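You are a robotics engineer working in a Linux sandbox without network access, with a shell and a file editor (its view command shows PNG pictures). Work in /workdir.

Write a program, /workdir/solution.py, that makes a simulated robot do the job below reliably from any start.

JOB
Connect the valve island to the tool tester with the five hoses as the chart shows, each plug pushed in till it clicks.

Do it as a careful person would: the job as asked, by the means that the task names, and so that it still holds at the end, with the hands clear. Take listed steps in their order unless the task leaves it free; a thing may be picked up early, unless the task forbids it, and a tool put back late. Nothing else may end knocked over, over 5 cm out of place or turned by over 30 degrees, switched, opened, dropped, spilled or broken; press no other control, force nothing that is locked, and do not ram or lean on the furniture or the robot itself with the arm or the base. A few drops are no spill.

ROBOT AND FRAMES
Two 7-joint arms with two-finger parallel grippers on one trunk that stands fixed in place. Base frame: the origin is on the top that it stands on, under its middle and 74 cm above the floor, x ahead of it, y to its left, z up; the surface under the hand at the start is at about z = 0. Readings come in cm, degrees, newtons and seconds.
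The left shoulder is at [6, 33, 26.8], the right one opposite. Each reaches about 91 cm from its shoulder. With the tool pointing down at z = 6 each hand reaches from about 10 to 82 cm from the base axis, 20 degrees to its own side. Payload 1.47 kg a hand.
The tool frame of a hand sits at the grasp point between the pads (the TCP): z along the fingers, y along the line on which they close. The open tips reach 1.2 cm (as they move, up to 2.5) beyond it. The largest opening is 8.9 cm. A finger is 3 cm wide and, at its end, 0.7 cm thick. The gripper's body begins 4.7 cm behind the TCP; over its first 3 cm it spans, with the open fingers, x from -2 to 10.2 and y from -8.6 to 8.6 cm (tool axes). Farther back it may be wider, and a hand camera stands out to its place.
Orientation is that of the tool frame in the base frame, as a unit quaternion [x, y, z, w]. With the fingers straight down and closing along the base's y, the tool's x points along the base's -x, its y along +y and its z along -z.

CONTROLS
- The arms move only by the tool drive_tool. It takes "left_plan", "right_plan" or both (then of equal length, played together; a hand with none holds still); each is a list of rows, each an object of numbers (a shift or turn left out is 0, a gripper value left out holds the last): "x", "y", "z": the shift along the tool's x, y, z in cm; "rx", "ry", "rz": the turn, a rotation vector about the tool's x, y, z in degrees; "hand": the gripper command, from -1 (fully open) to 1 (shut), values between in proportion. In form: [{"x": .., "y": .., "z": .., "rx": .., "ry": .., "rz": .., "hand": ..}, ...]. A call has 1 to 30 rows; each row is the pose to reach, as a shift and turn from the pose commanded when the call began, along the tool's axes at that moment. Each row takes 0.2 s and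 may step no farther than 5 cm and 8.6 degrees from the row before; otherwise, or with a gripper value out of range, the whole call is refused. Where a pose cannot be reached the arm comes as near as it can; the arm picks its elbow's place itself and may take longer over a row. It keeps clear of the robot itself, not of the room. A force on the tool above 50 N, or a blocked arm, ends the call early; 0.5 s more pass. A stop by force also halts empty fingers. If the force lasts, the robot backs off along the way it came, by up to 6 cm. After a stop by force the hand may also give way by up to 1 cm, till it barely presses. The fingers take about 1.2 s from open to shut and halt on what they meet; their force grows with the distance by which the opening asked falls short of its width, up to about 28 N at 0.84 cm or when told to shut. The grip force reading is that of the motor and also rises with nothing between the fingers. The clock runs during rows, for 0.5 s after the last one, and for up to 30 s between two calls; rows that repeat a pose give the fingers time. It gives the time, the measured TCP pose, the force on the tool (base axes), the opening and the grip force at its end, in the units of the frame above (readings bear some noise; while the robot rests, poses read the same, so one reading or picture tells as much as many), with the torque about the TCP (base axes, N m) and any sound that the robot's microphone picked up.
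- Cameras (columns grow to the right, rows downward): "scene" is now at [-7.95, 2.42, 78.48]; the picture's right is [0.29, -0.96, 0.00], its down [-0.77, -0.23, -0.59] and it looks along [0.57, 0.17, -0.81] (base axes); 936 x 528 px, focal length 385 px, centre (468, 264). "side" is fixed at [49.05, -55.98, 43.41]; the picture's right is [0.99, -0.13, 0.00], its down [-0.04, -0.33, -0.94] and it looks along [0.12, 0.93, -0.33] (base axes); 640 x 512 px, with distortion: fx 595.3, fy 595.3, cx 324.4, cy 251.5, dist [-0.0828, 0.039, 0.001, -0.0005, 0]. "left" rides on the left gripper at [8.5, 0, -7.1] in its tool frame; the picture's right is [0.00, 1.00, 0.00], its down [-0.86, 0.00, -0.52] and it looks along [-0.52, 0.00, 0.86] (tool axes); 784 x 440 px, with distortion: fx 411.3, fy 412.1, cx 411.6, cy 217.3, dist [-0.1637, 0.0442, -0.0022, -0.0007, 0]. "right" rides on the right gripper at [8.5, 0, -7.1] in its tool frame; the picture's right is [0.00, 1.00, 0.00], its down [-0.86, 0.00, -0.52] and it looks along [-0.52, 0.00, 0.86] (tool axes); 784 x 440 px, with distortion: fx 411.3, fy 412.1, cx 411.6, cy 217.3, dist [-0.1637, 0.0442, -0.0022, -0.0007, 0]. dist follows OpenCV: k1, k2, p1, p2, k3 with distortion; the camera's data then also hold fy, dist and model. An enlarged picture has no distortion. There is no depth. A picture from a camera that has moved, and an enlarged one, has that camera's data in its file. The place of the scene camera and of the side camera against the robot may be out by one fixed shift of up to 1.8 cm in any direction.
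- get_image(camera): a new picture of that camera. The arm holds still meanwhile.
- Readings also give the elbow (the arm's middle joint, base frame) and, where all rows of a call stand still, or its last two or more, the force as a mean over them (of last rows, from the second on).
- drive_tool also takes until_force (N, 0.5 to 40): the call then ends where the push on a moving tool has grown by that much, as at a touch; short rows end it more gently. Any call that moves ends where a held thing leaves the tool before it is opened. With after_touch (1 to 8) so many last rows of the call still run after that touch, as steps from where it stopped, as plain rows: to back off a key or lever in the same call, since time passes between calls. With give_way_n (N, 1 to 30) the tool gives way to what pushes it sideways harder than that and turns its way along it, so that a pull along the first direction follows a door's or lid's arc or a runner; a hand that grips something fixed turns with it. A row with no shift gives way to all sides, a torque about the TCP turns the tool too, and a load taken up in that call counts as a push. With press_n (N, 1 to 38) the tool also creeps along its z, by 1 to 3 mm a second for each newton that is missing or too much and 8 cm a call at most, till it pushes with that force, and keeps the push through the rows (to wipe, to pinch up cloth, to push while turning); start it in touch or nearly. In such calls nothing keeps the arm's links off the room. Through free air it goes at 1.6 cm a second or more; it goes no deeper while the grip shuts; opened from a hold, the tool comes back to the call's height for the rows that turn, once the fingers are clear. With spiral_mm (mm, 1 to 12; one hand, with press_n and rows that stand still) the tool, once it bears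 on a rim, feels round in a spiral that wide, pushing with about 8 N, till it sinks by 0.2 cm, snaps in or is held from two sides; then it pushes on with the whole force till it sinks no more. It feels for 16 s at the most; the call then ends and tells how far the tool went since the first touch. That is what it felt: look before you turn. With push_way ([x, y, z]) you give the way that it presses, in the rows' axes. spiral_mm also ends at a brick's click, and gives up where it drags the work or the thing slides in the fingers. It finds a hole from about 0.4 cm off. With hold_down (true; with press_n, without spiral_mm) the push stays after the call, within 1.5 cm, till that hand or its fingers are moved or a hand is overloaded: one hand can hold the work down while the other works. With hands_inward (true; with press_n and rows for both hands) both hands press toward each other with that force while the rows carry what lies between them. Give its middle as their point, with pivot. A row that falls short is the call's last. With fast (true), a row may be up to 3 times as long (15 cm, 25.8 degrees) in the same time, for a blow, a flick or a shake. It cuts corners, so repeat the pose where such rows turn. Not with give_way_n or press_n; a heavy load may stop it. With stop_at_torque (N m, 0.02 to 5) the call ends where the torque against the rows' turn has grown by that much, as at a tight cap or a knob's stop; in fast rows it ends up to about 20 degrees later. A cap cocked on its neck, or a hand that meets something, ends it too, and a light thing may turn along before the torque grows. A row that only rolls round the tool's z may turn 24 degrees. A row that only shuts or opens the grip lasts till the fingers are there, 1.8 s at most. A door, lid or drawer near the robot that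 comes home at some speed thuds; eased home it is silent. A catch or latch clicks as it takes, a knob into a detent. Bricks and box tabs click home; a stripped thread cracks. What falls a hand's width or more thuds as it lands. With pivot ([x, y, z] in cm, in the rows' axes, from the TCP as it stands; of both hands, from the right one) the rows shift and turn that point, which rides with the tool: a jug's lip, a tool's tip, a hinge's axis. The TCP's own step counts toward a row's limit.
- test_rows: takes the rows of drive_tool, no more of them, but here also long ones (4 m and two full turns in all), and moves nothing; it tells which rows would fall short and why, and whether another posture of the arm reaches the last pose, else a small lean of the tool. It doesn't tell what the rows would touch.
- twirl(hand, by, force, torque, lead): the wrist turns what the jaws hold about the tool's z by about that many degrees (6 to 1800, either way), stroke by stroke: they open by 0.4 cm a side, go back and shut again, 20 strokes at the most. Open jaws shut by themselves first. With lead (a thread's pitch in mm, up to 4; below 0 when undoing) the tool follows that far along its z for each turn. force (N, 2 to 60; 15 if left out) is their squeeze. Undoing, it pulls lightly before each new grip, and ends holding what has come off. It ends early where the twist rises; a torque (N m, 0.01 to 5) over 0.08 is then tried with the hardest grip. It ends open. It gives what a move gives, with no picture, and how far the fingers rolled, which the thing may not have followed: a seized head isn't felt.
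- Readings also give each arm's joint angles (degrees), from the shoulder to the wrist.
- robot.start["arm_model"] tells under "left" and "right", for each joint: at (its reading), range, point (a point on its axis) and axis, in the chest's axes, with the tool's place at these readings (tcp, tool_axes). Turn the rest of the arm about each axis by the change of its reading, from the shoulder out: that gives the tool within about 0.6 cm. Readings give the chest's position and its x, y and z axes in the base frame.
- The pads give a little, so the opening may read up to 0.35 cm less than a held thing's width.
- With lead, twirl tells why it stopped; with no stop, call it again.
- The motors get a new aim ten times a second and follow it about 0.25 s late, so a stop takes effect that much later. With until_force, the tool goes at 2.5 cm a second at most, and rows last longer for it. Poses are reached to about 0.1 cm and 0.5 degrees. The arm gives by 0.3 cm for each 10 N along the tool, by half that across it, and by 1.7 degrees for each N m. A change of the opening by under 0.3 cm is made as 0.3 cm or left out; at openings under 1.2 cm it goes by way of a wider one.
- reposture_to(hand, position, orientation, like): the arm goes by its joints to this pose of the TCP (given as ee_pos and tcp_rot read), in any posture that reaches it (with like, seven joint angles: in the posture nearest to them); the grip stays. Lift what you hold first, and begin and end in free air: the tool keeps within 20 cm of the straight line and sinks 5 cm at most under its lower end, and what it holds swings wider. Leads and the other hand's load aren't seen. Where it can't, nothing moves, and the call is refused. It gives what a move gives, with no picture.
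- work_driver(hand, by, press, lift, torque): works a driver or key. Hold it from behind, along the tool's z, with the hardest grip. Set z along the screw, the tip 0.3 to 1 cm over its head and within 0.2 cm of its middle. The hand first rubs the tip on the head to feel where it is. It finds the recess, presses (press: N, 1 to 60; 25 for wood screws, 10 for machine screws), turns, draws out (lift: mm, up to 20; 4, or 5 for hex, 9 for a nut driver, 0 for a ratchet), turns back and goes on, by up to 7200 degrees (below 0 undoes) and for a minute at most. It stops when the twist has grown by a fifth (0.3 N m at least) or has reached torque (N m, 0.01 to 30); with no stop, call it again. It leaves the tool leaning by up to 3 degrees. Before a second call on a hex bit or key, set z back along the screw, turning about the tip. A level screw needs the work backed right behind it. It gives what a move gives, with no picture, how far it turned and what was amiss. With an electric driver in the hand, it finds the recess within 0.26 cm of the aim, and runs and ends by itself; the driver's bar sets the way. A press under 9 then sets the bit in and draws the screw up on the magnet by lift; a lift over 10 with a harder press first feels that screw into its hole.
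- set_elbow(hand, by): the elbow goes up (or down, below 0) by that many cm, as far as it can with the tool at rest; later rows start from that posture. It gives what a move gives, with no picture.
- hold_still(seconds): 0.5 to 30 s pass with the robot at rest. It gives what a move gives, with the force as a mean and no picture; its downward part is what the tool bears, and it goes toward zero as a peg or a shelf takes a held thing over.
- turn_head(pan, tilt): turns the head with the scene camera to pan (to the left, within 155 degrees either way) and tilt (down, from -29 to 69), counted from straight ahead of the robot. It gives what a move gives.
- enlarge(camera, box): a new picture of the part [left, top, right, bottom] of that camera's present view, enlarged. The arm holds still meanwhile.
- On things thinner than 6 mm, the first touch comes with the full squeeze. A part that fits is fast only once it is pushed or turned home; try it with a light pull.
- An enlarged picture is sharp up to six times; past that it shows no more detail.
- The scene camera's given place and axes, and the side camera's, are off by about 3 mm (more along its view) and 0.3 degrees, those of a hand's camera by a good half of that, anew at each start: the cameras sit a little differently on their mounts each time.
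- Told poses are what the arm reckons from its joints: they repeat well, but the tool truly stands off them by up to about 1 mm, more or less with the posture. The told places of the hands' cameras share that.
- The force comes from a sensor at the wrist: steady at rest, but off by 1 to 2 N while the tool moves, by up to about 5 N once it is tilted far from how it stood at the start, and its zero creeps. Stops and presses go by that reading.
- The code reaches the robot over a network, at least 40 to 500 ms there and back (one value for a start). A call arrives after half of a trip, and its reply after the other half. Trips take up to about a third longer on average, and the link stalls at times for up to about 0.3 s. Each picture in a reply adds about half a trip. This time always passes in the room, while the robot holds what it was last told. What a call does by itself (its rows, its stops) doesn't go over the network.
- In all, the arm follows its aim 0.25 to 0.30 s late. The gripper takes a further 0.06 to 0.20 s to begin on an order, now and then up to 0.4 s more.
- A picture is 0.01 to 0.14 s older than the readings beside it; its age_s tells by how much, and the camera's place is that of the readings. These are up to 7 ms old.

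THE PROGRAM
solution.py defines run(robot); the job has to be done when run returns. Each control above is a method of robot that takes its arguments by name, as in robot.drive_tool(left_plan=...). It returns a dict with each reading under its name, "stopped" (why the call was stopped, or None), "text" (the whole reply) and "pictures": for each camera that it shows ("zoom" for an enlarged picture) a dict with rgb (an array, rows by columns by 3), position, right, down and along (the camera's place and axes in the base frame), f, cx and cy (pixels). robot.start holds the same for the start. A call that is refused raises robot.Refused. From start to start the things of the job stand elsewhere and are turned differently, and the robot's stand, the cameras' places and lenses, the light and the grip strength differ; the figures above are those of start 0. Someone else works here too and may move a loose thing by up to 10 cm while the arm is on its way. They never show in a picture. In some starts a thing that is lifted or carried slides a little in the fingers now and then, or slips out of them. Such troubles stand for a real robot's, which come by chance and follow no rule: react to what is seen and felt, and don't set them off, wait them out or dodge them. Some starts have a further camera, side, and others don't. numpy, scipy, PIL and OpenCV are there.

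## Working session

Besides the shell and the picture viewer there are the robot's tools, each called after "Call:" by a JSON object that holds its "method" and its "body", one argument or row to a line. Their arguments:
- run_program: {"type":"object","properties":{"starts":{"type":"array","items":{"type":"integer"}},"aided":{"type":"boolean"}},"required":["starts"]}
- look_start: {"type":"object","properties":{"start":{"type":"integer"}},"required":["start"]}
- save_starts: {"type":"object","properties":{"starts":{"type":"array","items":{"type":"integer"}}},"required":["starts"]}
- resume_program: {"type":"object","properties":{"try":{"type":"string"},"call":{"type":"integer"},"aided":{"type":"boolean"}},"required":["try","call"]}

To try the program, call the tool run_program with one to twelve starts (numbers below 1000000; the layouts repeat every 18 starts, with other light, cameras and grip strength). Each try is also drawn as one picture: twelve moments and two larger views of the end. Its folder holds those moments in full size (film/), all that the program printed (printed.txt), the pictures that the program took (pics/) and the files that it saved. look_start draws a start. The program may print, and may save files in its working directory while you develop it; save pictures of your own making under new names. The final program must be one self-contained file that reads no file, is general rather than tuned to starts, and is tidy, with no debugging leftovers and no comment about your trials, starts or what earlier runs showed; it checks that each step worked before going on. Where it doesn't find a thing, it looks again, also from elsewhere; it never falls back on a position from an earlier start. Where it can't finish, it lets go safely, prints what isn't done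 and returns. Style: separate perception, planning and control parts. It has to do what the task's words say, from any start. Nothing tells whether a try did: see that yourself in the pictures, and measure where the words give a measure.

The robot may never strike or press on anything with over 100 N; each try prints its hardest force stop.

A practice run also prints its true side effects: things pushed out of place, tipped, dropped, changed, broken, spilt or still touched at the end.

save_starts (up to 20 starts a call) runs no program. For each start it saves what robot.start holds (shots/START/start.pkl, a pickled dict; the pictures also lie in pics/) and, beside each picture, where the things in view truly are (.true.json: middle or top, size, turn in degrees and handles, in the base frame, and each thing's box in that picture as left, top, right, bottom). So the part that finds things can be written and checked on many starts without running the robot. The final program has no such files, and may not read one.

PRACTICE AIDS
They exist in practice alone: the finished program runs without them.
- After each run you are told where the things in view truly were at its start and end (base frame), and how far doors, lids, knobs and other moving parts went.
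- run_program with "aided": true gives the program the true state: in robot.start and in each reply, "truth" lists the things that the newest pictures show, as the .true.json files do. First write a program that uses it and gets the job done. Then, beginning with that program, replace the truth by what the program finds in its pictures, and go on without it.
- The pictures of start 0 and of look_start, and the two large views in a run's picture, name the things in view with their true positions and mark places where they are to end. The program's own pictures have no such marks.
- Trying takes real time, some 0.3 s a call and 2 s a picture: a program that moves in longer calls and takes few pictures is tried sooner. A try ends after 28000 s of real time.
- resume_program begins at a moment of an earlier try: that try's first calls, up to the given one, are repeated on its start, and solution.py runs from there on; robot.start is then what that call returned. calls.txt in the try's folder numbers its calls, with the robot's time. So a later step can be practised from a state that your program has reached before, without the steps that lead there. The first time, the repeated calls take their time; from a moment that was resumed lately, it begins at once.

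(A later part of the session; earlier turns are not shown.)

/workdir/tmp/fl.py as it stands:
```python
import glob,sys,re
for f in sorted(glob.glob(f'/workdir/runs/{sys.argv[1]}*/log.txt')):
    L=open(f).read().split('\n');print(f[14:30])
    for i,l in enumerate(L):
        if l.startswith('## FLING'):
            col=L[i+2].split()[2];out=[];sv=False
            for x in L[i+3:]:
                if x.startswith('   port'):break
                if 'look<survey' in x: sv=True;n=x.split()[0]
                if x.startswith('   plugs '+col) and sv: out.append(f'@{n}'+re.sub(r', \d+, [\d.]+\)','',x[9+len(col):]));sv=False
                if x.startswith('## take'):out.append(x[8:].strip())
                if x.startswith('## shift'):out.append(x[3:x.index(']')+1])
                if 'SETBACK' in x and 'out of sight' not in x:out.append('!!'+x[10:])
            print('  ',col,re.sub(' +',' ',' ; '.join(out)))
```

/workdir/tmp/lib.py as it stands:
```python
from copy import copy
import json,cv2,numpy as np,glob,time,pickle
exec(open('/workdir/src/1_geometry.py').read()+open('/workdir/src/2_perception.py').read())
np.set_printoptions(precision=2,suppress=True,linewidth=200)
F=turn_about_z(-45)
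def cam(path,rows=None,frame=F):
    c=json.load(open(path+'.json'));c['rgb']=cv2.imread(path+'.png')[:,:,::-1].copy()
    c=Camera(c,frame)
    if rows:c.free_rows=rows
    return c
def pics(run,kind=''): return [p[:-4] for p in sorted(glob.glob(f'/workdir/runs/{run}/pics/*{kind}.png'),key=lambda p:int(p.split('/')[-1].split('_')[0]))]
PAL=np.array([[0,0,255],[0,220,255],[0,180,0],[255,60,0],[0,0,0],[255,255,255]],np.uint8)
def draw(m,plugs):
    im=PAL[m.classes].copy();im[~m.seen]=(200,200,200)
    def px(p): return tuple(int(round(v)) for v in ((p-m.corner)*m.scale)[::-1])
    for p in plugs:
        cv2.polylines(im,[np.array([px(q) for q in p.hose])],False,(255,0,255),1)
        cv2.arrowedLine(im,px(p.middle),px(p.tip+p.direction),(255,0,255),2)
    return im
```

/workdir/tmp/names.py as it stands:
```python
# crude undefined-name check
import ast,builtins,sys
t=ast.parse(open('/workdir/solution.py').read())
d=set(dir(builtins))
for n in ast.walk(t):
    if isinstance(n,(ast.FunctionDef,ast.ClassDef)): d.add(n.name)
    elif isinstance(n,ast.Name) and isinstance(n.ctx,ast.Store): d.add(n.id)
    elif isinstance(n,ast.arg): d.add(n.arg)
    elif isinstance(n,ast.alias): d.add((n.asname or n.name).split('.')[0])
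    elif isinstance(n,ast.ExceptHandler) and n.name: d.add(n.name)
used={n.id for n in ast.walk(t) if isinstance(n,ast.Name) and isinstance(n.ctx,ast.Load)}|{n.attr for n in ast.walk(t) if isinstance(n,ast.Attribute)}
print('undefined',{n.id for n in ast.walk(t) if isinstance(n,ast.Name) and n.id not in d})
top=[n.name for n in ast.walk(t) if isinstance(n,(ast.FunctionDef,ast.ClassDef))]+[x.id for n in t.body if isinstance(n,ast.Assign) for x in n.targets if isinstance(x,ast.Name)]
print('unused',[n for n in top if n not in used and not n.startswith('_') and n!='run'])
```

```bash
cd /workdir; python3 tmp/fl.py 058 2>&1 | tail -40; ls src; cat mk.sh; wc -l src/*.py
```

```text
058_start652723/
058_start657484/
   yellow @317 [] ; @320 [] ; shift [-12.5 -10.39] ; yellow [32.74 79.09] r31.5 h-35 roll12 ; @335 [([19.46, 50.36], -104]
1_geometry.py
2_perception.py
3_planning.py
4_control.py
5_job.py
9_dev.py
#!/bin/bash
cd /workdir
if [ "$1" = clean ]; then cat src/[1-5]_*.py > solution.py; else cat src/[1-5]_*.py src/9_dev.py $1 > solution.py; fi
python3 -m py_compile solution.py
  206 src/1_geometry.py
  512 src/2_perception.py
  501 src/3_planning.py
  237 src/4_control.py
  438 src/5_job.py
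   74 src/9_dev.py
 1968 total
```

```bash
cd /workdir; cat tmp/fl.py; ls runs 2>/dev/null | tail -5; ls -d */ | head -30
```

```text
import glob,sys,re
for f in sorted(glob.glob(f'/workdir/runs/{sys.argv[1]}*/log.txt')):
    L=open(f).read().split('\n');print(f[14:30])
    for i,l in enumerate(L):
        if l.startswith('## FLING'):
            col=L[i+2].split()[2];out=[];sv=False
            for x in L[i+3:]:
                if x.startswith('   port'):break
                if 'look<survey' in x: sv=True;n=x.split()[0]
                if x.startswith('   plugs '+col) and sv: out.append(f'@{n}'+re.sub(r', \d+, [\d.]+\)','',x[9+len(col):]));sv=False
                if x.startswith('## take'):out.append(x[8:].strip())
                if x.startswith('## shift'):out.append(x[3:x.index(']')+1])
                if 'SETBACK' in x and 'out of sight' not in x:out.append('!!'+x[10:])
            print('  ',col,re.sub(' +',' ',' ; '.join(out)))
057_start324269
057_start652723
057_start657484
058_start652723
058_start657484
__pycache__/
pics/
runs/
shots/
src/
src_019/
src_023/
src_026/
src_028/
src_029/
src_033/
src_035/
src_036/
src_050/
src_051/
src_053/
start0/
tmp/
```

```bash
cd /workdir; cp -r src src_059; ./mk.sh clean; python3 tmp/names.py; awk 'length>120' solution.py; wc -l solution.py; grep -n -i -E "truth|open\(|pickle|trial|debug|start [0-9]|imwrite|log\(" solution.py | head
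```

```text
undefined set()
unused []
1894 solution.py
265:    tint = np.log((relative[..., 2] + 0.02) / (relative[..., 0] + 0.02))
318:    brightness = np.log(colours.min(axis=-1) + 12.0)
409:    return float((one[0] * other[0]).sum() - 0.3 * abs(np.log(one[1] / other[1])))
686:    profile = ndimage.median_filter(np.log(np.median(colours[:count], axis=1) + 10), (3, 1), mode="nearest")
```

```bash
cd /workdir; grep -n -E "FLING|SETBACK|^## " runs/058_start652723/log.txt | head -40; cat runs/058_start652723/printed.txt | tail -5; cat tmp/x6.py | head -40
```

```text
18:## mount [-0.1  -0.27  0.15]
43:## take red [30.57 46.56] r10.7 h96  
72:## take yellow [18.22 50.73] r10.7 h104  HOIST
112:## take green [13.47 60.07] r25.0 h69  
140:## take blue [21.8  44.39] r10.7 h94  
169:## take black [25.39 44.88] r10.7 h97  
199:## take red [28.54 43.56] r3.5 h-89  
246:## take red [29.71 49.61] r3.5 h94  
287:## take black [23.98 43.67] r3.5 h-88  
332:## take black [28.91 45.74] r3.5 h91  
372:## take blue [20.36 43.64] r3.5 h-87  
416:## take blue [26.01 41.31] r3.5 h84  
455:## take yellow [12.35 43.47] r3.5 h-85  
500:## take green [23.85 36.62] r12.2 h103  
525:## take yellow [20.35 49.68] r3.5 h78  
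563:## take green [11.27 22.38] r10.7 h88  
588:## take green [13.31 43.44] r3.5 h-84  
631:## take green [24.19 37.26] r3.5 h82  
667:## gaps [-0.05, 0.0, -0.05, 0.05, 0.0]
671:## gaps [0.05, 0.0, 0.05, 0.0, 0.0]
All five hoses are connected as the chart shows.

_flung=set()
_fh=Job.finish_hose
def _fling(self,table,colour,plugs,loose):
    if colour not in _flung and plugs and COLOURS[colour] in ("yellow",):
        anchor=next(p for p in self.wiring[colour] if p in self.connected)
        for g in hose_grasps(plugs[0],9.0,22.0):
            if grasp_fits(self.bench,table,g):
                place,d=tail_course(anchor,60,g.reach)
                g2=replace(g,shift=place-g.spot,turn=wrapped(heading_of(d)-heading_of(g.direction)))
                if abs(g2.goal.heading)<165:
                    _flung.add(colour);LOG('## FLING');LOG('')
                    g,_=self.take(g)
                    self.arm.follow(g.pose.backed(5.5));self.arm.follow(g2.goal.pose.shifted(5*UP))
                    return lay_down(self.arm,g2.goal.pose.position[2]+0.5,g.opening)
    return _fh(self,table,colour,plugs,loose)
Job.finish_hose=_fling
```

```bash
cd /workdir; python3 - <<'E'
import glob,re
tried=set(int(re.search(r'start(\d+)',d).group(1)) for d in glob.glob('runs/*start*'))
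c=[817262, 429437, 832893, 529682, 118986, 682579, 692532, 469745, 60294, 262588, 56746]
for s in c: print(s,s%18,s in tried)
import random
random.seed(59)
for _ in range(6):
    s=random.randrange(1000,1000000);print('r',s,s%18,s in tried)
E
```

```text
817262 8 False
429437 11 False
832893 15 False
529682 14 False
118986 6 False
682579 1 False
692532 0 False
469745 17 False
60294 12 False
262588 4 False
56746 10 False
r 236075 5 False
r 89719 7 False
r 978944 14 False
r 683142 6 False
r 992684 2 False
r 482833 1 False
```

Call:
{"method": "run_program", "body": {
  "starts": [817262,429437,832893,529682,118986,682579,692532,469745,60294,262588,89719,992684]
}}

```text
start 817262: the program ran to its end; ended at 985 s after 617 calls; force stops 0; side effects: none; picture: runs/059_start817262/film.png
truly, at the start (base frame, cm): blue hose middle [58.4, 29.3, 0.4]; blue hose plug middle [42.3, 13.0, 0.7], turned -45.0 degrees; blue hose plug middle [74.6, 45.4, 0.7], turned -45.0 degrees; green hose middle [50.7, 36.8, 0.4]; green hose plug middle [33.8, 21.4, 0.7], turned 131.0 degrees; green hose plug middle [67.7, 52.0, 0.7], turned 132.0 degrees; red hose middle [52.9, 23.6, 0.6]; red hose plug middle [42.0, 3.7, 0.7], turned 141.0 degrees; red hose plug middle [57.8, 45.5, 0.8], turned 154.0 degrees; yellow hose middle [53.2, 29.9, 0.4]; yellow hose plug middle [37.6, 13.2, 0.7], turned -43.0 degrees; yellow hose plug middle [68.9, 46.4, 0.7], turned -44.0 degrees; black hose middle [65.8, 23.3, 0.4]; black hose plug middle [50.4, 6.4, 0.7], turned 136.0 degrees; black hose plug middle [80.6, 40.7, 0.7], turned 142.0 degrees; air line chart middle [30.7, 46.8, 16.8], turned 47.0 degrees
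truly, at the end (base frame, cm): blue hose middle [52.4, 26.9, 2.4]; blue hose plug middle [36.2, 25.0, 4.1], turned 58.0 degrees; blue hose plug middle [55.0, 43.9, 4.2], turned 48.0 degrees; green hose middle [53.2, 25.8, 3.1]; green hose plug middle [38.7, 27.6, 4.1], turned 58.0 degrees; green hose plug middle [52.4, 41.3, 4.1], turned 57.0 degrees; red hose middle [57.5, 31.8, 3.0]; red hose plug middle [41.3, 30.1, 4.1], turned 62.0 degrees; red hose plug middle [60.1, 48.9, 4.2], turned 51.0 degrees; yellow hose middle [60.2, 34.4, 3.1]; yellow hose plug middle [43.8, 32.7, 4.1], turned -146.0 degrees; yellow hose plug middle [62.6, 51.5, 4.2], turned 47.0 degrees; black hose middle [60.8, 33.4, 2.1]; black hose plug middle [46.4, 35.2, 4.2], turned -130.0 degrees; black hose plug middle [57.5, 46.4, 4.2], turned -128.0 degrees; air line chart middle [30.7, 46.8, 16.8], turned 47.0 degrees
All five hoses are connected as the chart shows.

start 429437: the program ran to its end; ended at 788 s after 529 calls; force stops 0; side effects: none; picture: runs/059_start429437/film.png
truly, at the start (base frame, cm): blue hose middle [53.4, 24.9, 0.4]; blue hose plug middle [37.4, 8.5, 0.7], turned 135.0 degrees; blue hose plug middle [69.6, 41.1, 0.7], turned 135.0 degrees; green hose middle [49.0, 35.7, 0.4]; green hose plug middle [34.1, 18.4, 0.7], turned -41.0 degrees; green hose plug middle [64.0, 52.9, 0.7], turned 139.0 degrees; red hose middle [58.9, 15.7, 0.4]; red hose plug middle [43.4, -1.1, 0.7], turned 137.0 degrees; red hose plug middle [74.5, 32.4, 0.7], turned 137.0 degrees; yellow hose middle [57.0, 33.5, 0.4]; yellow hose plug middle [40.2, 18.0, 0.7], turned -48.0 degrees; yellow hose plug middle [74.0, 48.7, 0.7], turned -48.0 degrees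; black hose middle [59.4, 21.9, 0.4]; black hose plug middle [43.4, 5.5, 0.7], turned -45.0 degrees; black hose plug middle [75.5, 38.1, 0.7], turned 135.0 degrees; air line chart middle [27.4, 54.5, 16.8], turned 48.0 degrees
truly, at the end (base frame, cm): blue hose middle [53.3, 27.7, 2.8]; blue hose plug middle [36.2, 25.1, 4.2], turned -130.0 degrees; blue hose plug middle [55.0, 43.9, 4.2], turned -17.0 degrees; green hose middle [53.2, 25.8, 3.2]; green hose plug middle [38.7, 27.6, 4.1], turned 54.0 degrees; green hose plug middle [52.4, 41.3, 4.1], turned 61.0 degrees; red hose middle [58.3, 32.9, 2.3]; red hose plug middle [41.3, 30.2, 4.2], turned -122.0 degrees; red hose plug middle [60.1, 49.0, 4.2], turned -129.0 degrees; yellow hose middle [60.2, 34.4, 3.2]; yellow hose plug middle [43.8, 32.7, 4.1], turned -146.0 degrees; yellow hose plug middle [62.6, 51.5, 4.1], turned 48.0 degrees; black hose middle [59.4, 31.9, 2.3]; black hose plug middle [46.4, 35.2, 4.1], turned 59.0 degrees; black hose plug middle [57.6, 46.4, 4.1], turned 62.0 degrees; air line chart middle [27.4, 54.5, 16.8], turned 48.0 degrees
All five hoses are connected as the chart shows.

start 832893: the program ran to its end; ended at 787 s after 585 calls; force stops 0; side effects: none; picture: runs/059_start832893/film.png
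truly, at the start (base frame, cm): blue hose middle [58.4, 29.3, 0.4]; blue hose plug middle [42.3, 13.0, 0.7], turned 136.0 degrees; blue hose plug middle [74.6, 45.4, 0.7], turned 135.0 degrees; green hose middle [50.2, 34.3, 0.4]; green hose plug middle [32.7, 19.9, 0.7], turned -60.0 degrees; green hose plug middle [63.6, 52.4, 0.7], turned -28.0 degrees; red hose middle [55.3, 19.3, 0.5]; red hose plug middle [36.8, 5.9, 0.7], turned 129.0 degrees; red hose plug middle [74.4, 31.7, 0.7], turned 122.0 degrees; yellow hose middle [47.8, 28.2, 0.4]; yellow hose plug middle [29.9, 14.0, 0.7], turned -51.0 degrees; yellow hose plug middle [65.8, 42.4, 0.7], turned -55.0 degrees; black hose middle [56.5, 18.0, 0.4]; black hose plug middle [42.6, -0.2, 0.7], turned -42.0 degrees; black hose plug middle [69.6, 36.8, 0.7], turned 145.0 degrees; air line chart middle [37.3, 54.9, 16.8], turned 45.0 degrees
truly, at the end (base frame, cm): blue hose middle [53.4, 27.7, 3.0]; blue hose plug middle [36.2, 25.1, 4.2], turned -134.0 degrees; blue hose plug middle [55.0, 43.9, 4.2], turned -3.0 degrees; green hose middle [53.2, 25.8, 3.4]; green hose plug middle [38.7, 27.6, 4.1], turned 54.0 degrees; green hose plug middle [52.4, 41.3, 4.1], turned 66.0 degrees; red hose middle [57.6, 31.9, 3.0]; red hose plug middle [41.3, 30.1, 4.1], turned -152.0 degrees; red hose plug middle [60.1, 49.0, 4.2], turned 47.0 degrees; yellow hose middle [60.9, 35.3, 3.4]; yellow hose plug middle [43.8, 32.7, 4.2], turned 45.0 degrees; yellow hose plug middle [62.6, 51.5, 4.2], turned -133.0 degrees; black hose middle [59.3, 31.8, 2.2]; black hose plug middle [46.4, 35.2, 4.1], turned 72.0 degrees; black hose plug middle [57.5, 46.4, 4.1], turned 57.0 degrees; air line chart middle [37.3, 54.9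, 16.8], turned 45.0 degrees
All five hoses are connected as the chart shows.

start 529682: the program ran to its end; ended at 1136 s after 676 calls; force stops 0; side effects: blue hose a on the floor; blue hose b on the floor; picture: runs/059_start529682/film.png
truly, at the start (base frame, cm): blue hose middle [56.0, 27.0, 0.4]; blue hose plug middle [39.7, 11.1, 0.7], turned 134.0 degrees; blue hose plug middle [72.5, 42.9, 0.7], turned 134.0 degrees; green hose middle [49.0, 27.8, 0.4]; green hose plug middle [34.0, 10.5, 0.7], turned -41.0 degrees; green hose plug middle [64.0, 45.0, 0.7], turned 139.0 degrees; red hose middle [64.6, 21.1, 0.4]; red hose plug middle [49.0, 4.3, 0.7], turned 137.0 degrees; red hose plug middle [80.2, 37.7, 0.7], turned 137.0 degrees; yellow hose middle [44.1, 31.0, 0.4]; yellow hose plug middle [29.0, 13.9, 0.7], turned -42.0 degrees; yellow hose plug middle [59.4, 48.0, 0.7], turned -42.0 degrees; black hose middle [56.1, 18.3, 0.4]; black hose plug middle [41.1, 1.1, 0.7], turned -41.0 degrees; black hose plug middle [71.4, 35.3, 0.7], turned 139.0 degrees; air line chart middle [31.3, 53.8, 16.8], turned 50.0 degrees
truly, at the end (base frame, cm): blue hose middle [68.6, 12.6, -73.5]; blue hose plug middle [57.9, 32.1, -73.3], turned 22.0 degrees; blue hose plug middle [84.8, -3.2, -73.1], turned 32.0 degrees; green hose middle [53.0, 25.8, 2.6]; green hose plug middle [38.7, 27.6, 4.1], turned 59.0 degrees; green hose plug middle [52.5, 41.3, 4.1], turned 66.0 degrees; red hose middle [58.3, 32.8, 2.3]; red hose plug middle [41.3, 30.2, 4.2], turned -123.0 degrees; red hose plug middle [60.1, 48.9, 4.2], turned -131.0 degrees; yellow hose middle [35.7, 20.5, 0.4]; yellow hose plug middle [19.6, 4.2, 0.7], turned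 -45.0 degrees; yellow hose plug middle [50.9, 37.5, 0.7], turned -40.0 degrees; black hose middle [59.3, 31.8, 2.4]; black hose plug middle [46.4, 35.2, 4.1], turned 61.0 degrees; black hose plug middle [57.5, 46.4, 4.1], turned 61.0 degrees
Not done (no loose plug can be taken). Hoses not connected at both ends: yellow, blue.

start 118986: the program ran to its end; ended at 655 s after 508 calls; force stops 0; side effects: none; picture: runs/059_start118986/film.png
truly, at the start (base frame, cm): blue hose middle [59.8, 29.6, 0.4]; blue hose plug middle [43.7, 13.4, 0.7], turned 135.0 degrees; blue hose plug middle [76.0, 45.7, 0.7], turned 135.0 degrees; green hose middle [51.6, 33.8, 0.4]; green hose plug middle [34.2, 18.9, 0.8], turned 166.0 degrees; green hose plug middle [68.2, 49.5, 0.7], turned 134.0 degrees; red hose middle [61.1, 17.4, 0.4]; red hose plug middle [43.9, 2.4, 0.7], turned 131.0 degrees; red hose plug middle [78.4, 32.4, 0.7], turned 131.0 degrees; yellow hose middle [42.2, 25.9, 0.6]; yellow hose plug middle [28.9, 7.3, 0.7], turned 145.0 degrees; yellow hose plug middle [55.9, 44.2, 0.7], turned 142.0 degrees; black hose middle [61.2, 26.4, 0.4]; black hose plug middle [45.2, 10.2, 0.7], turned -46.0 degrees; black hose plug middle [77.5, 42.5, 0.7], turned 135.0 degrees; air line chart middle [32.5, 54.1, 16.8], turned 58.0 degrees
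truly, at the end (base frame, cm): blue hose middle [53.2, 27.6, 2.8]; blue hose plug middle [36.2, 25.1, 4.2], turned -132.0 degrees; blue hose plug middle [55.0, 43.9, 4.2], turned -53.0 degrees; green hose middle [53.1, 25.8, 3.2]; green hose plug middle [38.7, 27.6, 4.1], turned 54.0 degrees; green hose plug middle [52.4, 41.3, 4.2], turned 57.0 degrees; red hose middle [58.2, 32.8, 2.3]; red hose plug middle [41.3, 30.1, 4.2], turned -115.0 degrees; red hose plug middle [60.1, 49.0, 4.2], turned -130.0 degrees; yellow hose middle [60.2, 34.4, 3.2]; yellow hose plug middle [43.8, 32.7, 4.1], turned -161.0 degrees; yellow hose plug middle [62.6, 51.5, 4.1], turned 49.0 degrees; black hose middle [59.3, 31.8, 2.3]; black hose plug middle [46.4, 35.2, 4.1], turned 57.0 degrees; black hose plug middle [57.6, 46.4, 4.1], turned 64.0 degrees; air line chart middle [32.5, 54.1, 16.8], turned 58.0 degrees
All five hoses are connected as the chart shows.

start 682579: the program ran to its end; ended at 804 s after 630 calls; force stops 0; side effects: none; picture: runs/059_start682579/film.png
truly, at the start (base frame, cm): blue hose middle [57.1, 19.2, 0.7]; blue hose plug middle [37.1, 8.2, 0.7], turned -60.0 degrees; blue hose plug middle [78.1, 28.4, 0.7], turned -47.0 degrees; green hose middle [43.7, 27.7, 0.6]; green hose plug middle [29.0, 10.2, 0.7], turned 136.0 degrees; green hose plug middle [57.2, 46.2, 0.8], turned 130.0 degrees; red hose middle [66.7, 23.4, 0.4]; red hose plug middle [51.3, 6.6, 0.7], turned 137.0 degrees; red hose plug middle [82.3, 40.1, 0.7], turned 135.0 degrees; yellow hose middle [52.5, 38.0, 0.4]; yellow hose plug middle [35.3, 22.9, 0.7], turned -49.0 degrees; yellow hose plug middle [68.9, 53.8, 0.7], turned -42.0 degrees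; black hose middle [62.2, 28.0, 0.4]; black hose plug middle [50.5, 8.7, 0.7], turned 158.0 degrees; black hose plug middle [77.0, 45.3, 0.7], turned 138.0 degrees; air line chart middle [33.6, 53.9, 16.8], turned 56.0 degrees
truly, at the end (base frame, cm): blue hose middle [52.4, 26.7, 2.9]; blue hose plug middle [36.2, 25.0, 4.1], turned 59.0 degrees; blue hose plug middle [55.0, 43.8, 4.1], turned 56.0 degrees; green hose middle [52.9, 25.7, 3.1]; green hose plug middle [38.7, 27.6, 4.2], turned 50.0 degrees; green hose plug middle [52.4, 41.3, 4.1], turned 84.0 degrees; red hose middle [58.2, 32.8, 2.4]; red hose plug middle [41.3, 30.1, 4.2], turned -118.0 degrees; red hose plug middle [60.1, 49.0, 4.2], turned -134.0 degrees; yellow hose middle [60.1, 34.3, 3.5]; yellow hose plug middle [43.8, 32.7, 4.1], turned -156.0 degrees; yellow hose plug middle [62.6, 51.5, 4.2], turned 47.0 degrees; black hose middle [59.4, 31.8, 2.4]; black hose plug middle [46.4, 35.2, 4.1], turned 58.0 degrees; black hose plug middle [57.6, 46.4, 4.1], turned 67.0 degrees; air line chart middle [33.6, 53.9, 16.8], turned 56.0 degrees
All five hoses are connected as the chart shows.

start 692532: the program ran to its end; ended at 877 s after 600 calls; force stops 0; side effects: none; picture: runs/059_start692532/film.png
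truly, at the start (base frame, cm): blue hose middle [48.4, 36.0, 0.4]; blue hose plug middle [32.3, 19.8, 0.7], turned 134.0 degrees; blue hose plug middle [65.0, 51.7, 0.7], turned 130.0 degrees; green hose middle [46.1, 23.0, 0.4]; green hose plug middle [33.9, 3.7, 0.7], turned 148.0 degrees; green hose plug middle [60.5, 40.8, 0.7], turned 135.0 degrees; red hose middle [64.4, 19.7, 0.4]; red hose plug middle [47.7, 4.1, 0.7], turned 133.0 degrees; red hose plug middle [81.3, 35.1, 0.7], turned 133.0 degrees; yellow hose middle [55.3, 23.1, 0.5]; yellow hose plug middle [42.5, 4.1, 0.7], turned 143.0 degrees; yellow hose plug middle [66.7, 42.8, 0.7], turned 151.0 degrees; black hose middle [60.4, 28.0, 0.4]; black hose plug middle [41.9, 14.6, 0.7], turned -55.0 degrees; black hose plug middle [77.8, 42.6, 0.7], turned -47.0 degrees; air line chart middle [30.6, 54.4, 16.8], turned 62.0 degrees
truly, at the end (base frame, cm): blue hose middle [52.6, 26.8, 3.5]; blue hose plug middle [36.2, 25.1, 4.1], turned 54.0 degrees; blue hose plug middle [55.0, 43.9, 4.2], turned 59.0 degrees; green hose middle [52.9, 25.7, 2.8]; green hose plug middle [38.7, 27.6, 4.1], turned 54.0 degrees; green hose plug middle [52.4, 41.3, 4.2], turned 65.0 degrees; red hose middle [58.2, 32.9, 2.1]; red hose plug middle [41.3, 30.1, 4.2], turned -132.0 degrees; red hose plug middle [60.1, 49.0, 4.2], turned -133.0 degrees; yellow hose middle [60.1, 34.5, 2.6]; yellow hose plug middle [43.9, 32.7, 4.1], turned -145.0 degrees; yellow hose plug middle [62.6, 51.5, 4.1], turned 47.0 degrees; black hose middle [61.0, 33.5, 2.5]; black hose plug middle [46.4, 35.2, 4.2], turned -126.0 degrees; black hose plug middle [57.5, 46.4, 4.2], turned -123.0 degrees; air line chart middle [30.6, 54.4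, 16.8], turned 62.0 degrees
All five hoses are connected as the chart shows.

start 469745: the program ran to its end; ended at 712 s after 543 calls; force stops 0; side effects: none; picture: runs/059_start469745/film.png
truly, at the start (base frame, cm): blue hose middle [47.4, 25.3, 0.6]; blue hose plug middle [35.0, 6.1, 0.7], turned 141.0 degrees; blue hose plug middle [57.1, 45.9, 0.8], turned 134.0 degrees; green hose middle [52.9, 38.0, 0.4]; green hose plug middle [38.8, 20.1, 0.7], turned -39.0 degrees; green hose plug middle [67.2, 55.8, 0.7], turned -37.0 degrees; red hose middle [59.1, 19.6, 0.4]; red hose plug middle [42.8, 3.5, 0.7], turned 134.0 degrees; red hose plug middle [75.5, 35.4, 0.7], turned 134.0 degrees; yellow hose middle [49.5, 28.4, 0.4]; yellow hose plug middle [33.4, 12.2, 0.7], turned -42.0 degrees; yellow hose plug middle [65.8, 44.3, 0.7], turned -43.0 degrees; black hose middle [62.8, 27.8, 0.4]; black hose plug middle [46.6, 11.6, 0.7], turned -45.0 degrees; black hose plug middle [79.2, 43.7, 0.7], turned 135.0 degrees; air line chart middle [34.2, 57.8, 16.8], turned 29.0 degrees
truly, at the end (base frame, cm): blue hose middle [53.3, 27.7, 2.7]; blue hose plug middle [36.2, 25.1, 4.2], turned -133.0 degrees; blue hose plug middle [55.0, 43.9, 4.2], turned -109.0 degrees; green hose middle [53.1, 25.8, 3.1]; green hose plug middle [38.7, 27.6, 4.1], turned 56.0 degrees; green hose plug middle [52.4, 41.3, 4.1], turned 59.0 degrees; red hose middle [58.2, 32.9, 2.1]; red hose plug middle [41.3, 30.2, 4.2], turned -128.0 degrees; red hose plug middle [60.1, 48.9, 4.2], turned -132.0 degrees; yellow hose middle [60.3, 34.4, 3.1]; yellow hose plug middle [43.9, 32.7, 4.1], turned -151.0 degrees; yellow hose plug middle [62.7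, 51.5, 4.2], turned 48.0 degrees; black hose middle [60.8, 33.5, 2.1]; black hose plug middle [46.4, 35.2, 4.2], turned -129.0 degrees; black hose plug middle [57.5, 46.4, 4.2], turned -126.0 degrees; air line chart middle [34.2, 57.8, 16.8], turned 29.0 degrees
All five hoses are connected as the chart shows.

start 60294: the program ran to its end; ended at 876 s after 629 calls; force stops 0; side effects: none; picture: runs/059_start60294/film.png
truly, at the start (base frame, cm): blue hose middle [53.7, 25.4, 0.4]; blue hose plug middle [37.8, 9.0, 0.7], turned 136.0 degrees; blue hose plug middle [69.7, 41.7, 0.7], turned 136.0 degrees; green hose middle [42.2, 26.1, 0.5]; green hose plug middle [25.4, 10.8, 0.7], turned -56.0 degrees; green hose plug middle [55.6, 44.3, 0.8], turned -9.0 degrees; red hose middle [62.7, 18.6, 0.4]; red hose plug middle [46.1, 2.9, 0.7], turned 133.0 degrees; red hose plug middle [79.4, 34.2, 0.7], turned 133.0 degrees; yellow hose middle [53.4, 36.6, 0.4]; yellow hose plug middle [35.9, 22.3, 0.7], turned 135.0 degrees; yellow hose plug middle [73.0, 48.2, 0.7], turned 117.0 degrees; black hose middle [59.0, 25.6, 0.4]; black hose plug middle [43.4, 8.9, 0.7], turned -43.0 degrees; black hose plug middle [74.7, 42.2, 0.7], turned 137.0 degrees; air line chart middle [30.1, 57.3, 16.8], turned 62.0 degrees
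truly, at the end (base frame, cm): blue hose middle [52.5, 26.8, 2.9]; blue hose plug middle [36.2, 25.1, 4.1], turned 57.0 degrees; blue hose plug middle [55.0, 43.9, 4.1], turned 58.0 degrees; green hose middle [53.0, 25.7, 3.1]; green hose plug middle [38.7, 27.6, 4.1], turned 55.0 degrees; green hose plug middle [52.5, 41.3, 4.1], turned 63.0 degrees; red hose middle [58.2, 32.8, 2.4]; red hose plug middle [41.3, 30.2, 4.2], turned -129.0 degrees; red hose plug middle [60.1, 48.9, 4.2], turned -133.0 degrees; yellow hose middle [60.8, 35.4, 2.2]; yellow hose plug middle [43.8, 32.7, 4.2], turned -131.0 degrees; yellow hose plug middle [62.6, 51.5, 4.2], turned -132.0 degrees; black hose middle [59.4, 31.9, 2.4]; black hose plug middle [46.4, 35.2, 4.1], turned 59.0 degrees; black hose plug middle [57.5, 46.4, 4.1], turned 56.0 degrees; air line chart middle [30.1, 57.3, 16.8], turned 62.0 degrees
All five hoses are connected as the chart shows.

start 262588: the program ran to its end; ended at 686 s after 475 calls; force stops 0; side effects: none; picture: runs/059_start262588/film.png
truly, at the start (base frame, cm): blue hose middle [56.3, 27.0, 0.4]; blue hose plug middle [40.7, 10.3, 0.7], turned 137.0 degrees; blue hose plug middle [71.9, 43.6, 0.7], turned 137.0 degrees; green hose middle [42.9, 27.4, 0.4]; green hose plug middle [28.4, 9.7, 0.7], turned -40.0 degrees; green hose plug middle [57.6, 44.9, 0.7], turned 140.0 degrees; red hose middle [59.6, 17.9, 0.4]; red hose plug middle [42.9, 2.3, 0.7], turned 133.0 degrees; red hose plug middle [76.4, 33.4, 0.7], turned 133.0 degrees; yellow hose middle [56.0, 34.3, 0.4]; yellow hose plug middle [39.5, 18.6, 0.7], turned -47.0 degrees; yellow hose plug middle [72.7, 49.9, 0.7], turned -47.0 degrees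; black hose middle [55.7, 19.3, 0.4]; black hose plug middle [39.0, 3.8, 0.7], turned -47.0 degrees; black hose plug middle [72.7, 34.6, 0.7], turned 132.0 degrees; air line chart middle [30.2, 50.3, 16.8], turned 54.0 degrees
truly, at the end (base frame, cm): blue hose middle [52.4, 26.7, 3.2]; blue hose plug middle [36.2, 25.0, 4.2], turned 44.0 degrees; blue hose plug middle [55.0, 43.9, 4.2], turned 51.0 degrees; green hose middle [53.2, 25.8, 3.4]; green hose plug middle [38.7, 27.6, 4.1], turned 53.0 degrees; green hose plug middle [52.4, 41.3, 4.2], turned 62.0 degrees; red hose middle [58.3, 32.8, 2.3]; red hose plug middle [41.3, 30.2, 4.2], turned -127.0 degrees; red hose plug middle [60.1, 49.0, 4.2], turned -130.0 degrees; yellow hose middle [60.2, 34.4, 3.3]; yellow hose plug middle [43.9, 32.7, 4.1], turned -150.0 degrees; yellow hose plug middle [62.6, 51.5, 4.1], turned 49.0 degrees; black hose middle [59.3, 31.8, 2.4]; black hose plug middle [46.4, 35.2, 4.1], turned 57.0 degrees; black hose plug middle [57.6, 46.4, 4.1], turned 59.0 degrees; air line chart middle [30.2, 50.3, 16.8], turned 54.0 degrees
All five hoses are connected as the chart shows.

start 89719: the program ran to its end; ended at 654 s after 507 calls; force stops 0; side effects: none; picture: runs/059_start89719/film.png
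truly, at the start (base frame, cm): blue hose middle [57.1, 26.9, 0.4]; blue hose plug middle [41.2, 10.4, 0.7], turned -47.0 degrees; blue hose plug middle [72.9, 43.4, 0.7], turned 135.0 degrees; green hose middle [52.8, 33.1, 0.4]; green hose plug middle [36.8, 17.1, 0.7], turned 140.0 degrees; green hose plug middle [69.6, 48.4, 0.7], turned -43.0 degrees; red hose middle [64.8, 22.2, 0.4]; red hose plug middle [49.2, 5.5, 0.7], turned 137.0 degrees; red hose plug middle [80.5, 38.8, 0.7], turned 137.0 degrees; yellow hose middle [56.1, 36.0, 0.7]; yellow hose plug middle [45.2, 15.9, 0.8], turned -35.0 degrees; yellow hose plug middle [68.4, 55.3, 0.7], turned -35.0 degrees; black hose middle [59.9, 24.6, 0.4]; black hose plug middle [44.4, 7.9, 0.7], turned -43.0 degrees; black hose plug middle [75.6, 41.3, 0.7], turned 137.0 degrees; air line chart middle [30.2, 54.0, 16.8], turned 65.0 degrees
truly, at the end (base frame, cm): blue hose middle [56.8, 31.2, 2.8]; blue hose plug middle [39.7, 28.6, 4.2], turned -130.0 degrees; blue hose plug middle [58.5, 47.4, 4.2], turned -126.0 degrees; green hose middle [56.6, 29.3, 3.3]; green hose plug middle [42.3, 31.1, 4.1], turned 51.0 degrees; green hose plug middle [56.0, 44.8, 4.1], turned 76.0 degrees; red hose middle [61.8, 36.4, 2.3]; red hose plug middle [44.8, 33.7, 4.2], turned 28.0 degrees; red hose plug middle [63.6, 52.5, 4.2], turned -133.0 degrees; yellow hose middle [63.8, 37.9, 3.3]; yellow hose plug middle [47.4, 36.2, 4.1], turned -155.0 degrees; yellow hose plug middle [66.2, 55.0, 4.1], turned 49.0 degrees; black hose middle [62.9, 35.4, 2.4]; black hose plug middle [49.9, 38.7, 4.1], turned 167.0 degrees; black hose plug middle [61.1, 49.9, 4.1], turned 51.0 degrees; air line chart middle [30.2, 54.0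, 16.8], turned 65.0 degrees
All five hoses are connected as the chart shows.

start 992684: the program ran to its end; ended at 807 s after 518 calls; force stops 0; side effects: none; picture: runs/059_start992684/film.png
truly, at the start (base frame, cm): blue hose middle [40.0, 24.6, 0.4]; blue hose plug middle [24.0, 8.3, 0.7], turned 135.0 degrees; blue hose plug middle [56.1, 40.8, 0.7], turned 135.0 degrees; green hose middle [42.2, 20.0, 0.4]; green hose plug middle [26.8, 3.1, 0.7], turned -43.0 degrees; green hose plug middle [57.7, 36.7, 0.7], turned 137.0 degrees; red hose middle [63.8, 17.6, 0.4]; red hose plug middle [47.7, 1.5, 0.7], turned 135.0 degrees; red hose plug middle [80.1, 33.7, 0.7], turned 135.0 degrees; yellow hose middle [51.6, 16.2, 0.6]; yellow hose plug middle [35.2, 0.4, 0.7], turned 132.0 degrees; yellow hose plug middle [66.1, 33.5, 0.7], turned 134.0 degrees; black hose middle [57.5, 20.5, 0.5]; black hose plug middle [43.2, 2.7, 0.7], turned -40.0 degrees; black hose plug middle [73.6, 36.7, 0.7], turned -49.0 degrees; air line chart middle [31.6, 49.0, 16.8], turned 45.0 degrees
truly, at the end (base frame, cm): blue hose middle [49.1, 23.2, 3.7]; blue hose plug middle [32.6, 21.5, 4.1], turned 50.0 degrees; blue hose plug middle [51.5, 40.3, 4.1], turned 69.0 degrees; green hose middle [49.5, 22.2, 3.1]; green hose plug middle [35.2, 24.1, 4.1], turned 55.0 degrees; green hose plug middle [48.9, 37.8, 4.1], turned 54.0 degrees; red hose middle [54.0, 28.4, 3.1]; red hose plug middle [37.7, 26.6, 4.2], turned 47.0 degrees; red hose plug middle [56.5, 45.4, 4.2], turned -141.0 degrees; yellow hose middle [56.6, 30.8, 3.2]; yellow hose plug middle [40.3, 29.1, 4.1], turned 102.0 degrees; yellow hose plug middle [59.1, 48.0, 4.2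], turned 47.0 degrees; black hose middle [57.3, 29.9, 2.1]; black hose plug middle [42.8, 31.7, 4.2], turned -135.0 degrees; black hose plug middle [54.0, 42.9, 4.2], turned 36.0 degrees; air line chart middle [31.6, 49.0, 16.8], turned 45.0 degrees
All five hoses are connected as the chart shows.
```

View /workdir/runs/059_start529682/film.png

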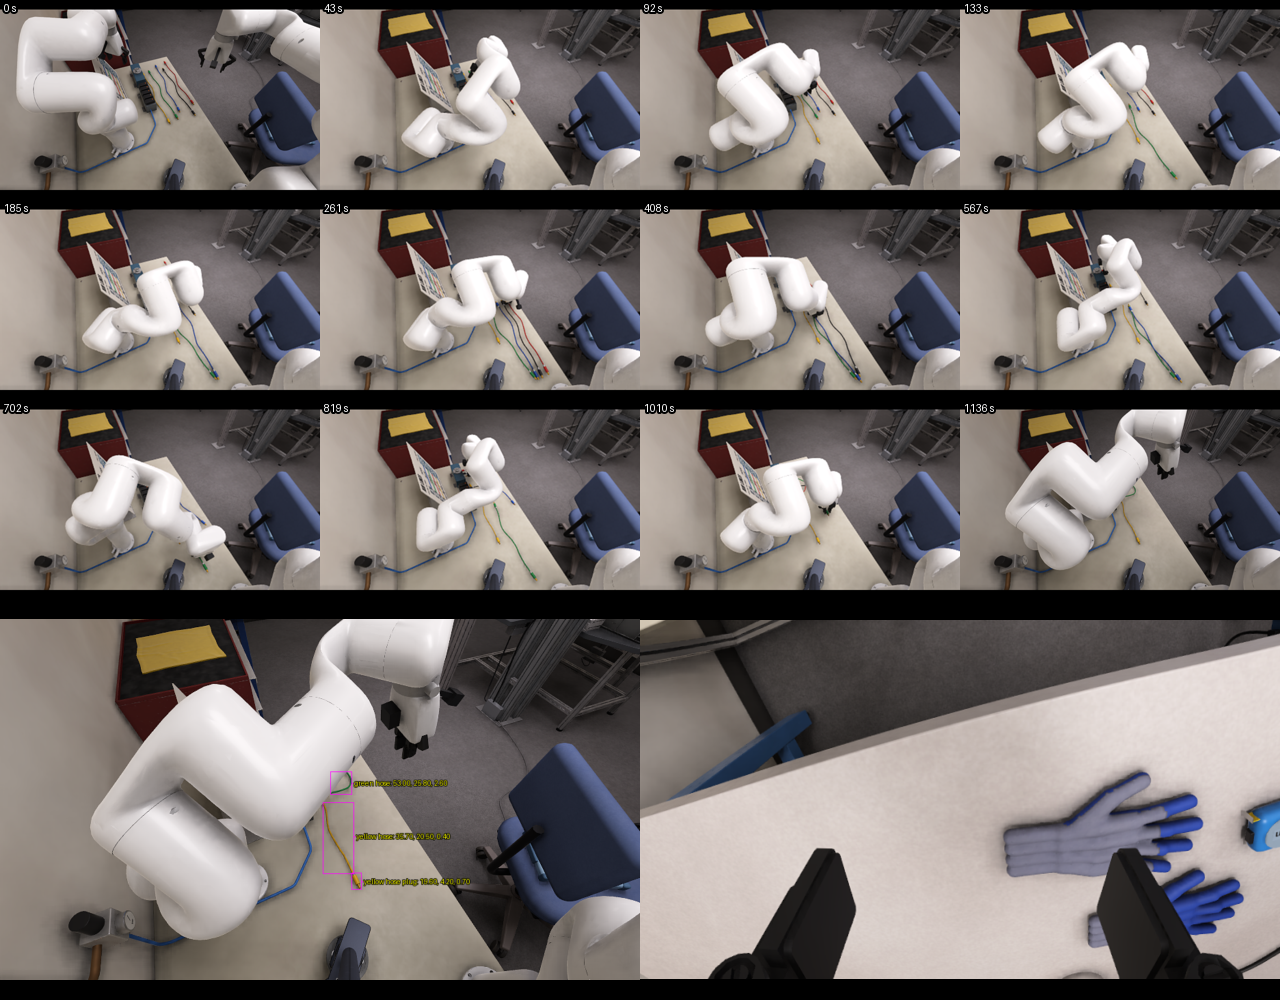

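```bash
cd /workdir; cp solution.py solution_059_clean.py; ls runs/059_start529682; cat runs/059_start529682/printed.txt; ls runs/059_start529682/pics | wc -l; ls runs/059_start529682/pics | head -8; head -30 runs/059_start529682/calls.txt | cut -c1-200; cat tmp/pp.py; cat tmp/sv.py
```

```text
calls.txt
film
film.png
pics
printed.txt
solution.py
Not done (no loose plug can be taken). Hoses not connected at both ends: yellow, blue.
202
000_left.json
000_left.png
000_right.json
000_right.png
000_scene.json
000_scene.png
000_side.json
000_side.png
1 2.4 s reposture_to
2 4.5 s reposture_to
3 7.4 s reposture_to
4 10.2 s reposture_to
5 12.2 s drive_tool
6 17.4 s reposture_to
7 18.7 s drive_tool
8 20.7 s reposture_to
9 21.2 s get_image
10 23.2 s reposture_to
11 23.7 s get_image
12 29.0 s reposture_to
13 29.5 s get_image
14 31.6 s reposture_to
15 32.0 s get_image
16 37.3 s reposture_to
17 37.8 s enlarge
18 39.4 s reposture_to
19 39.9 s enlarge
20 42.8 s reposture_to
21 43.3 s enlarge
22 45.1 s reposture_to
23 45.6 s enlarge
24 47.9 s reposture_to
25 48.4 s get_image
26 51.2 s drive_tool
27 53.2 s reposture_to
28 53.7 s get_image
29 57.9 s reposture_to
30 58.3 s get_image
# pp.py run cols width from to [from to ...]: sheet of all pictures in those ranges
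import sys
exec(open('/workdir/tmp/lib.py').read())
sys.path.insert(0,'/workdir/tmp');from sheet import sheet
r=sys.argv[1];k=list(map(int,sys.argv[4:]));n=lambda p:int(p.split('/')[-1].split('_')[0])
fs=[p for p in pics(r) if any(a<=n(p)<=b for a,b in zip(k[::2],k[1::2]))]
sheet([cv2.resize(cv2.imread(f+'.png'),(784,440)) for f in fs],'/workdir/tmp/s.jpg',int(sys.argv[2]),int(sys.argv[3]),labels=[f.split('/')[-1] for f in fs])
# sheet of survey pictures of runs: sv.py cols width run[:from:to] ...
import sys
exec(open('/workdir/tmp/lib.py').read())
sys.path.insert(0,'/workdir/tmp');from sheet import sheet
fs=[]
for a in sys.argv[3:]:
    r,*k=a.split(':')
    f=[p+'.png' for p in pics(r,'left') if json.load(open(p+'.json'))['position'][2]>47 and int(p.split('/')[-1].split('_')[0])>20]
    print(r,len(f));fs+=f[slice(*map(int,k))] if k else f
sheet([cv2.imread(f)[:330] for f in fs],'/workdir/tmp/s.jpg',int(sys.argv[1]),int(sys.argv[2]),labels=[f.split('/')[3][9:]+':'+f.split('/')[-1].split('_')[0] for f in fs])
```

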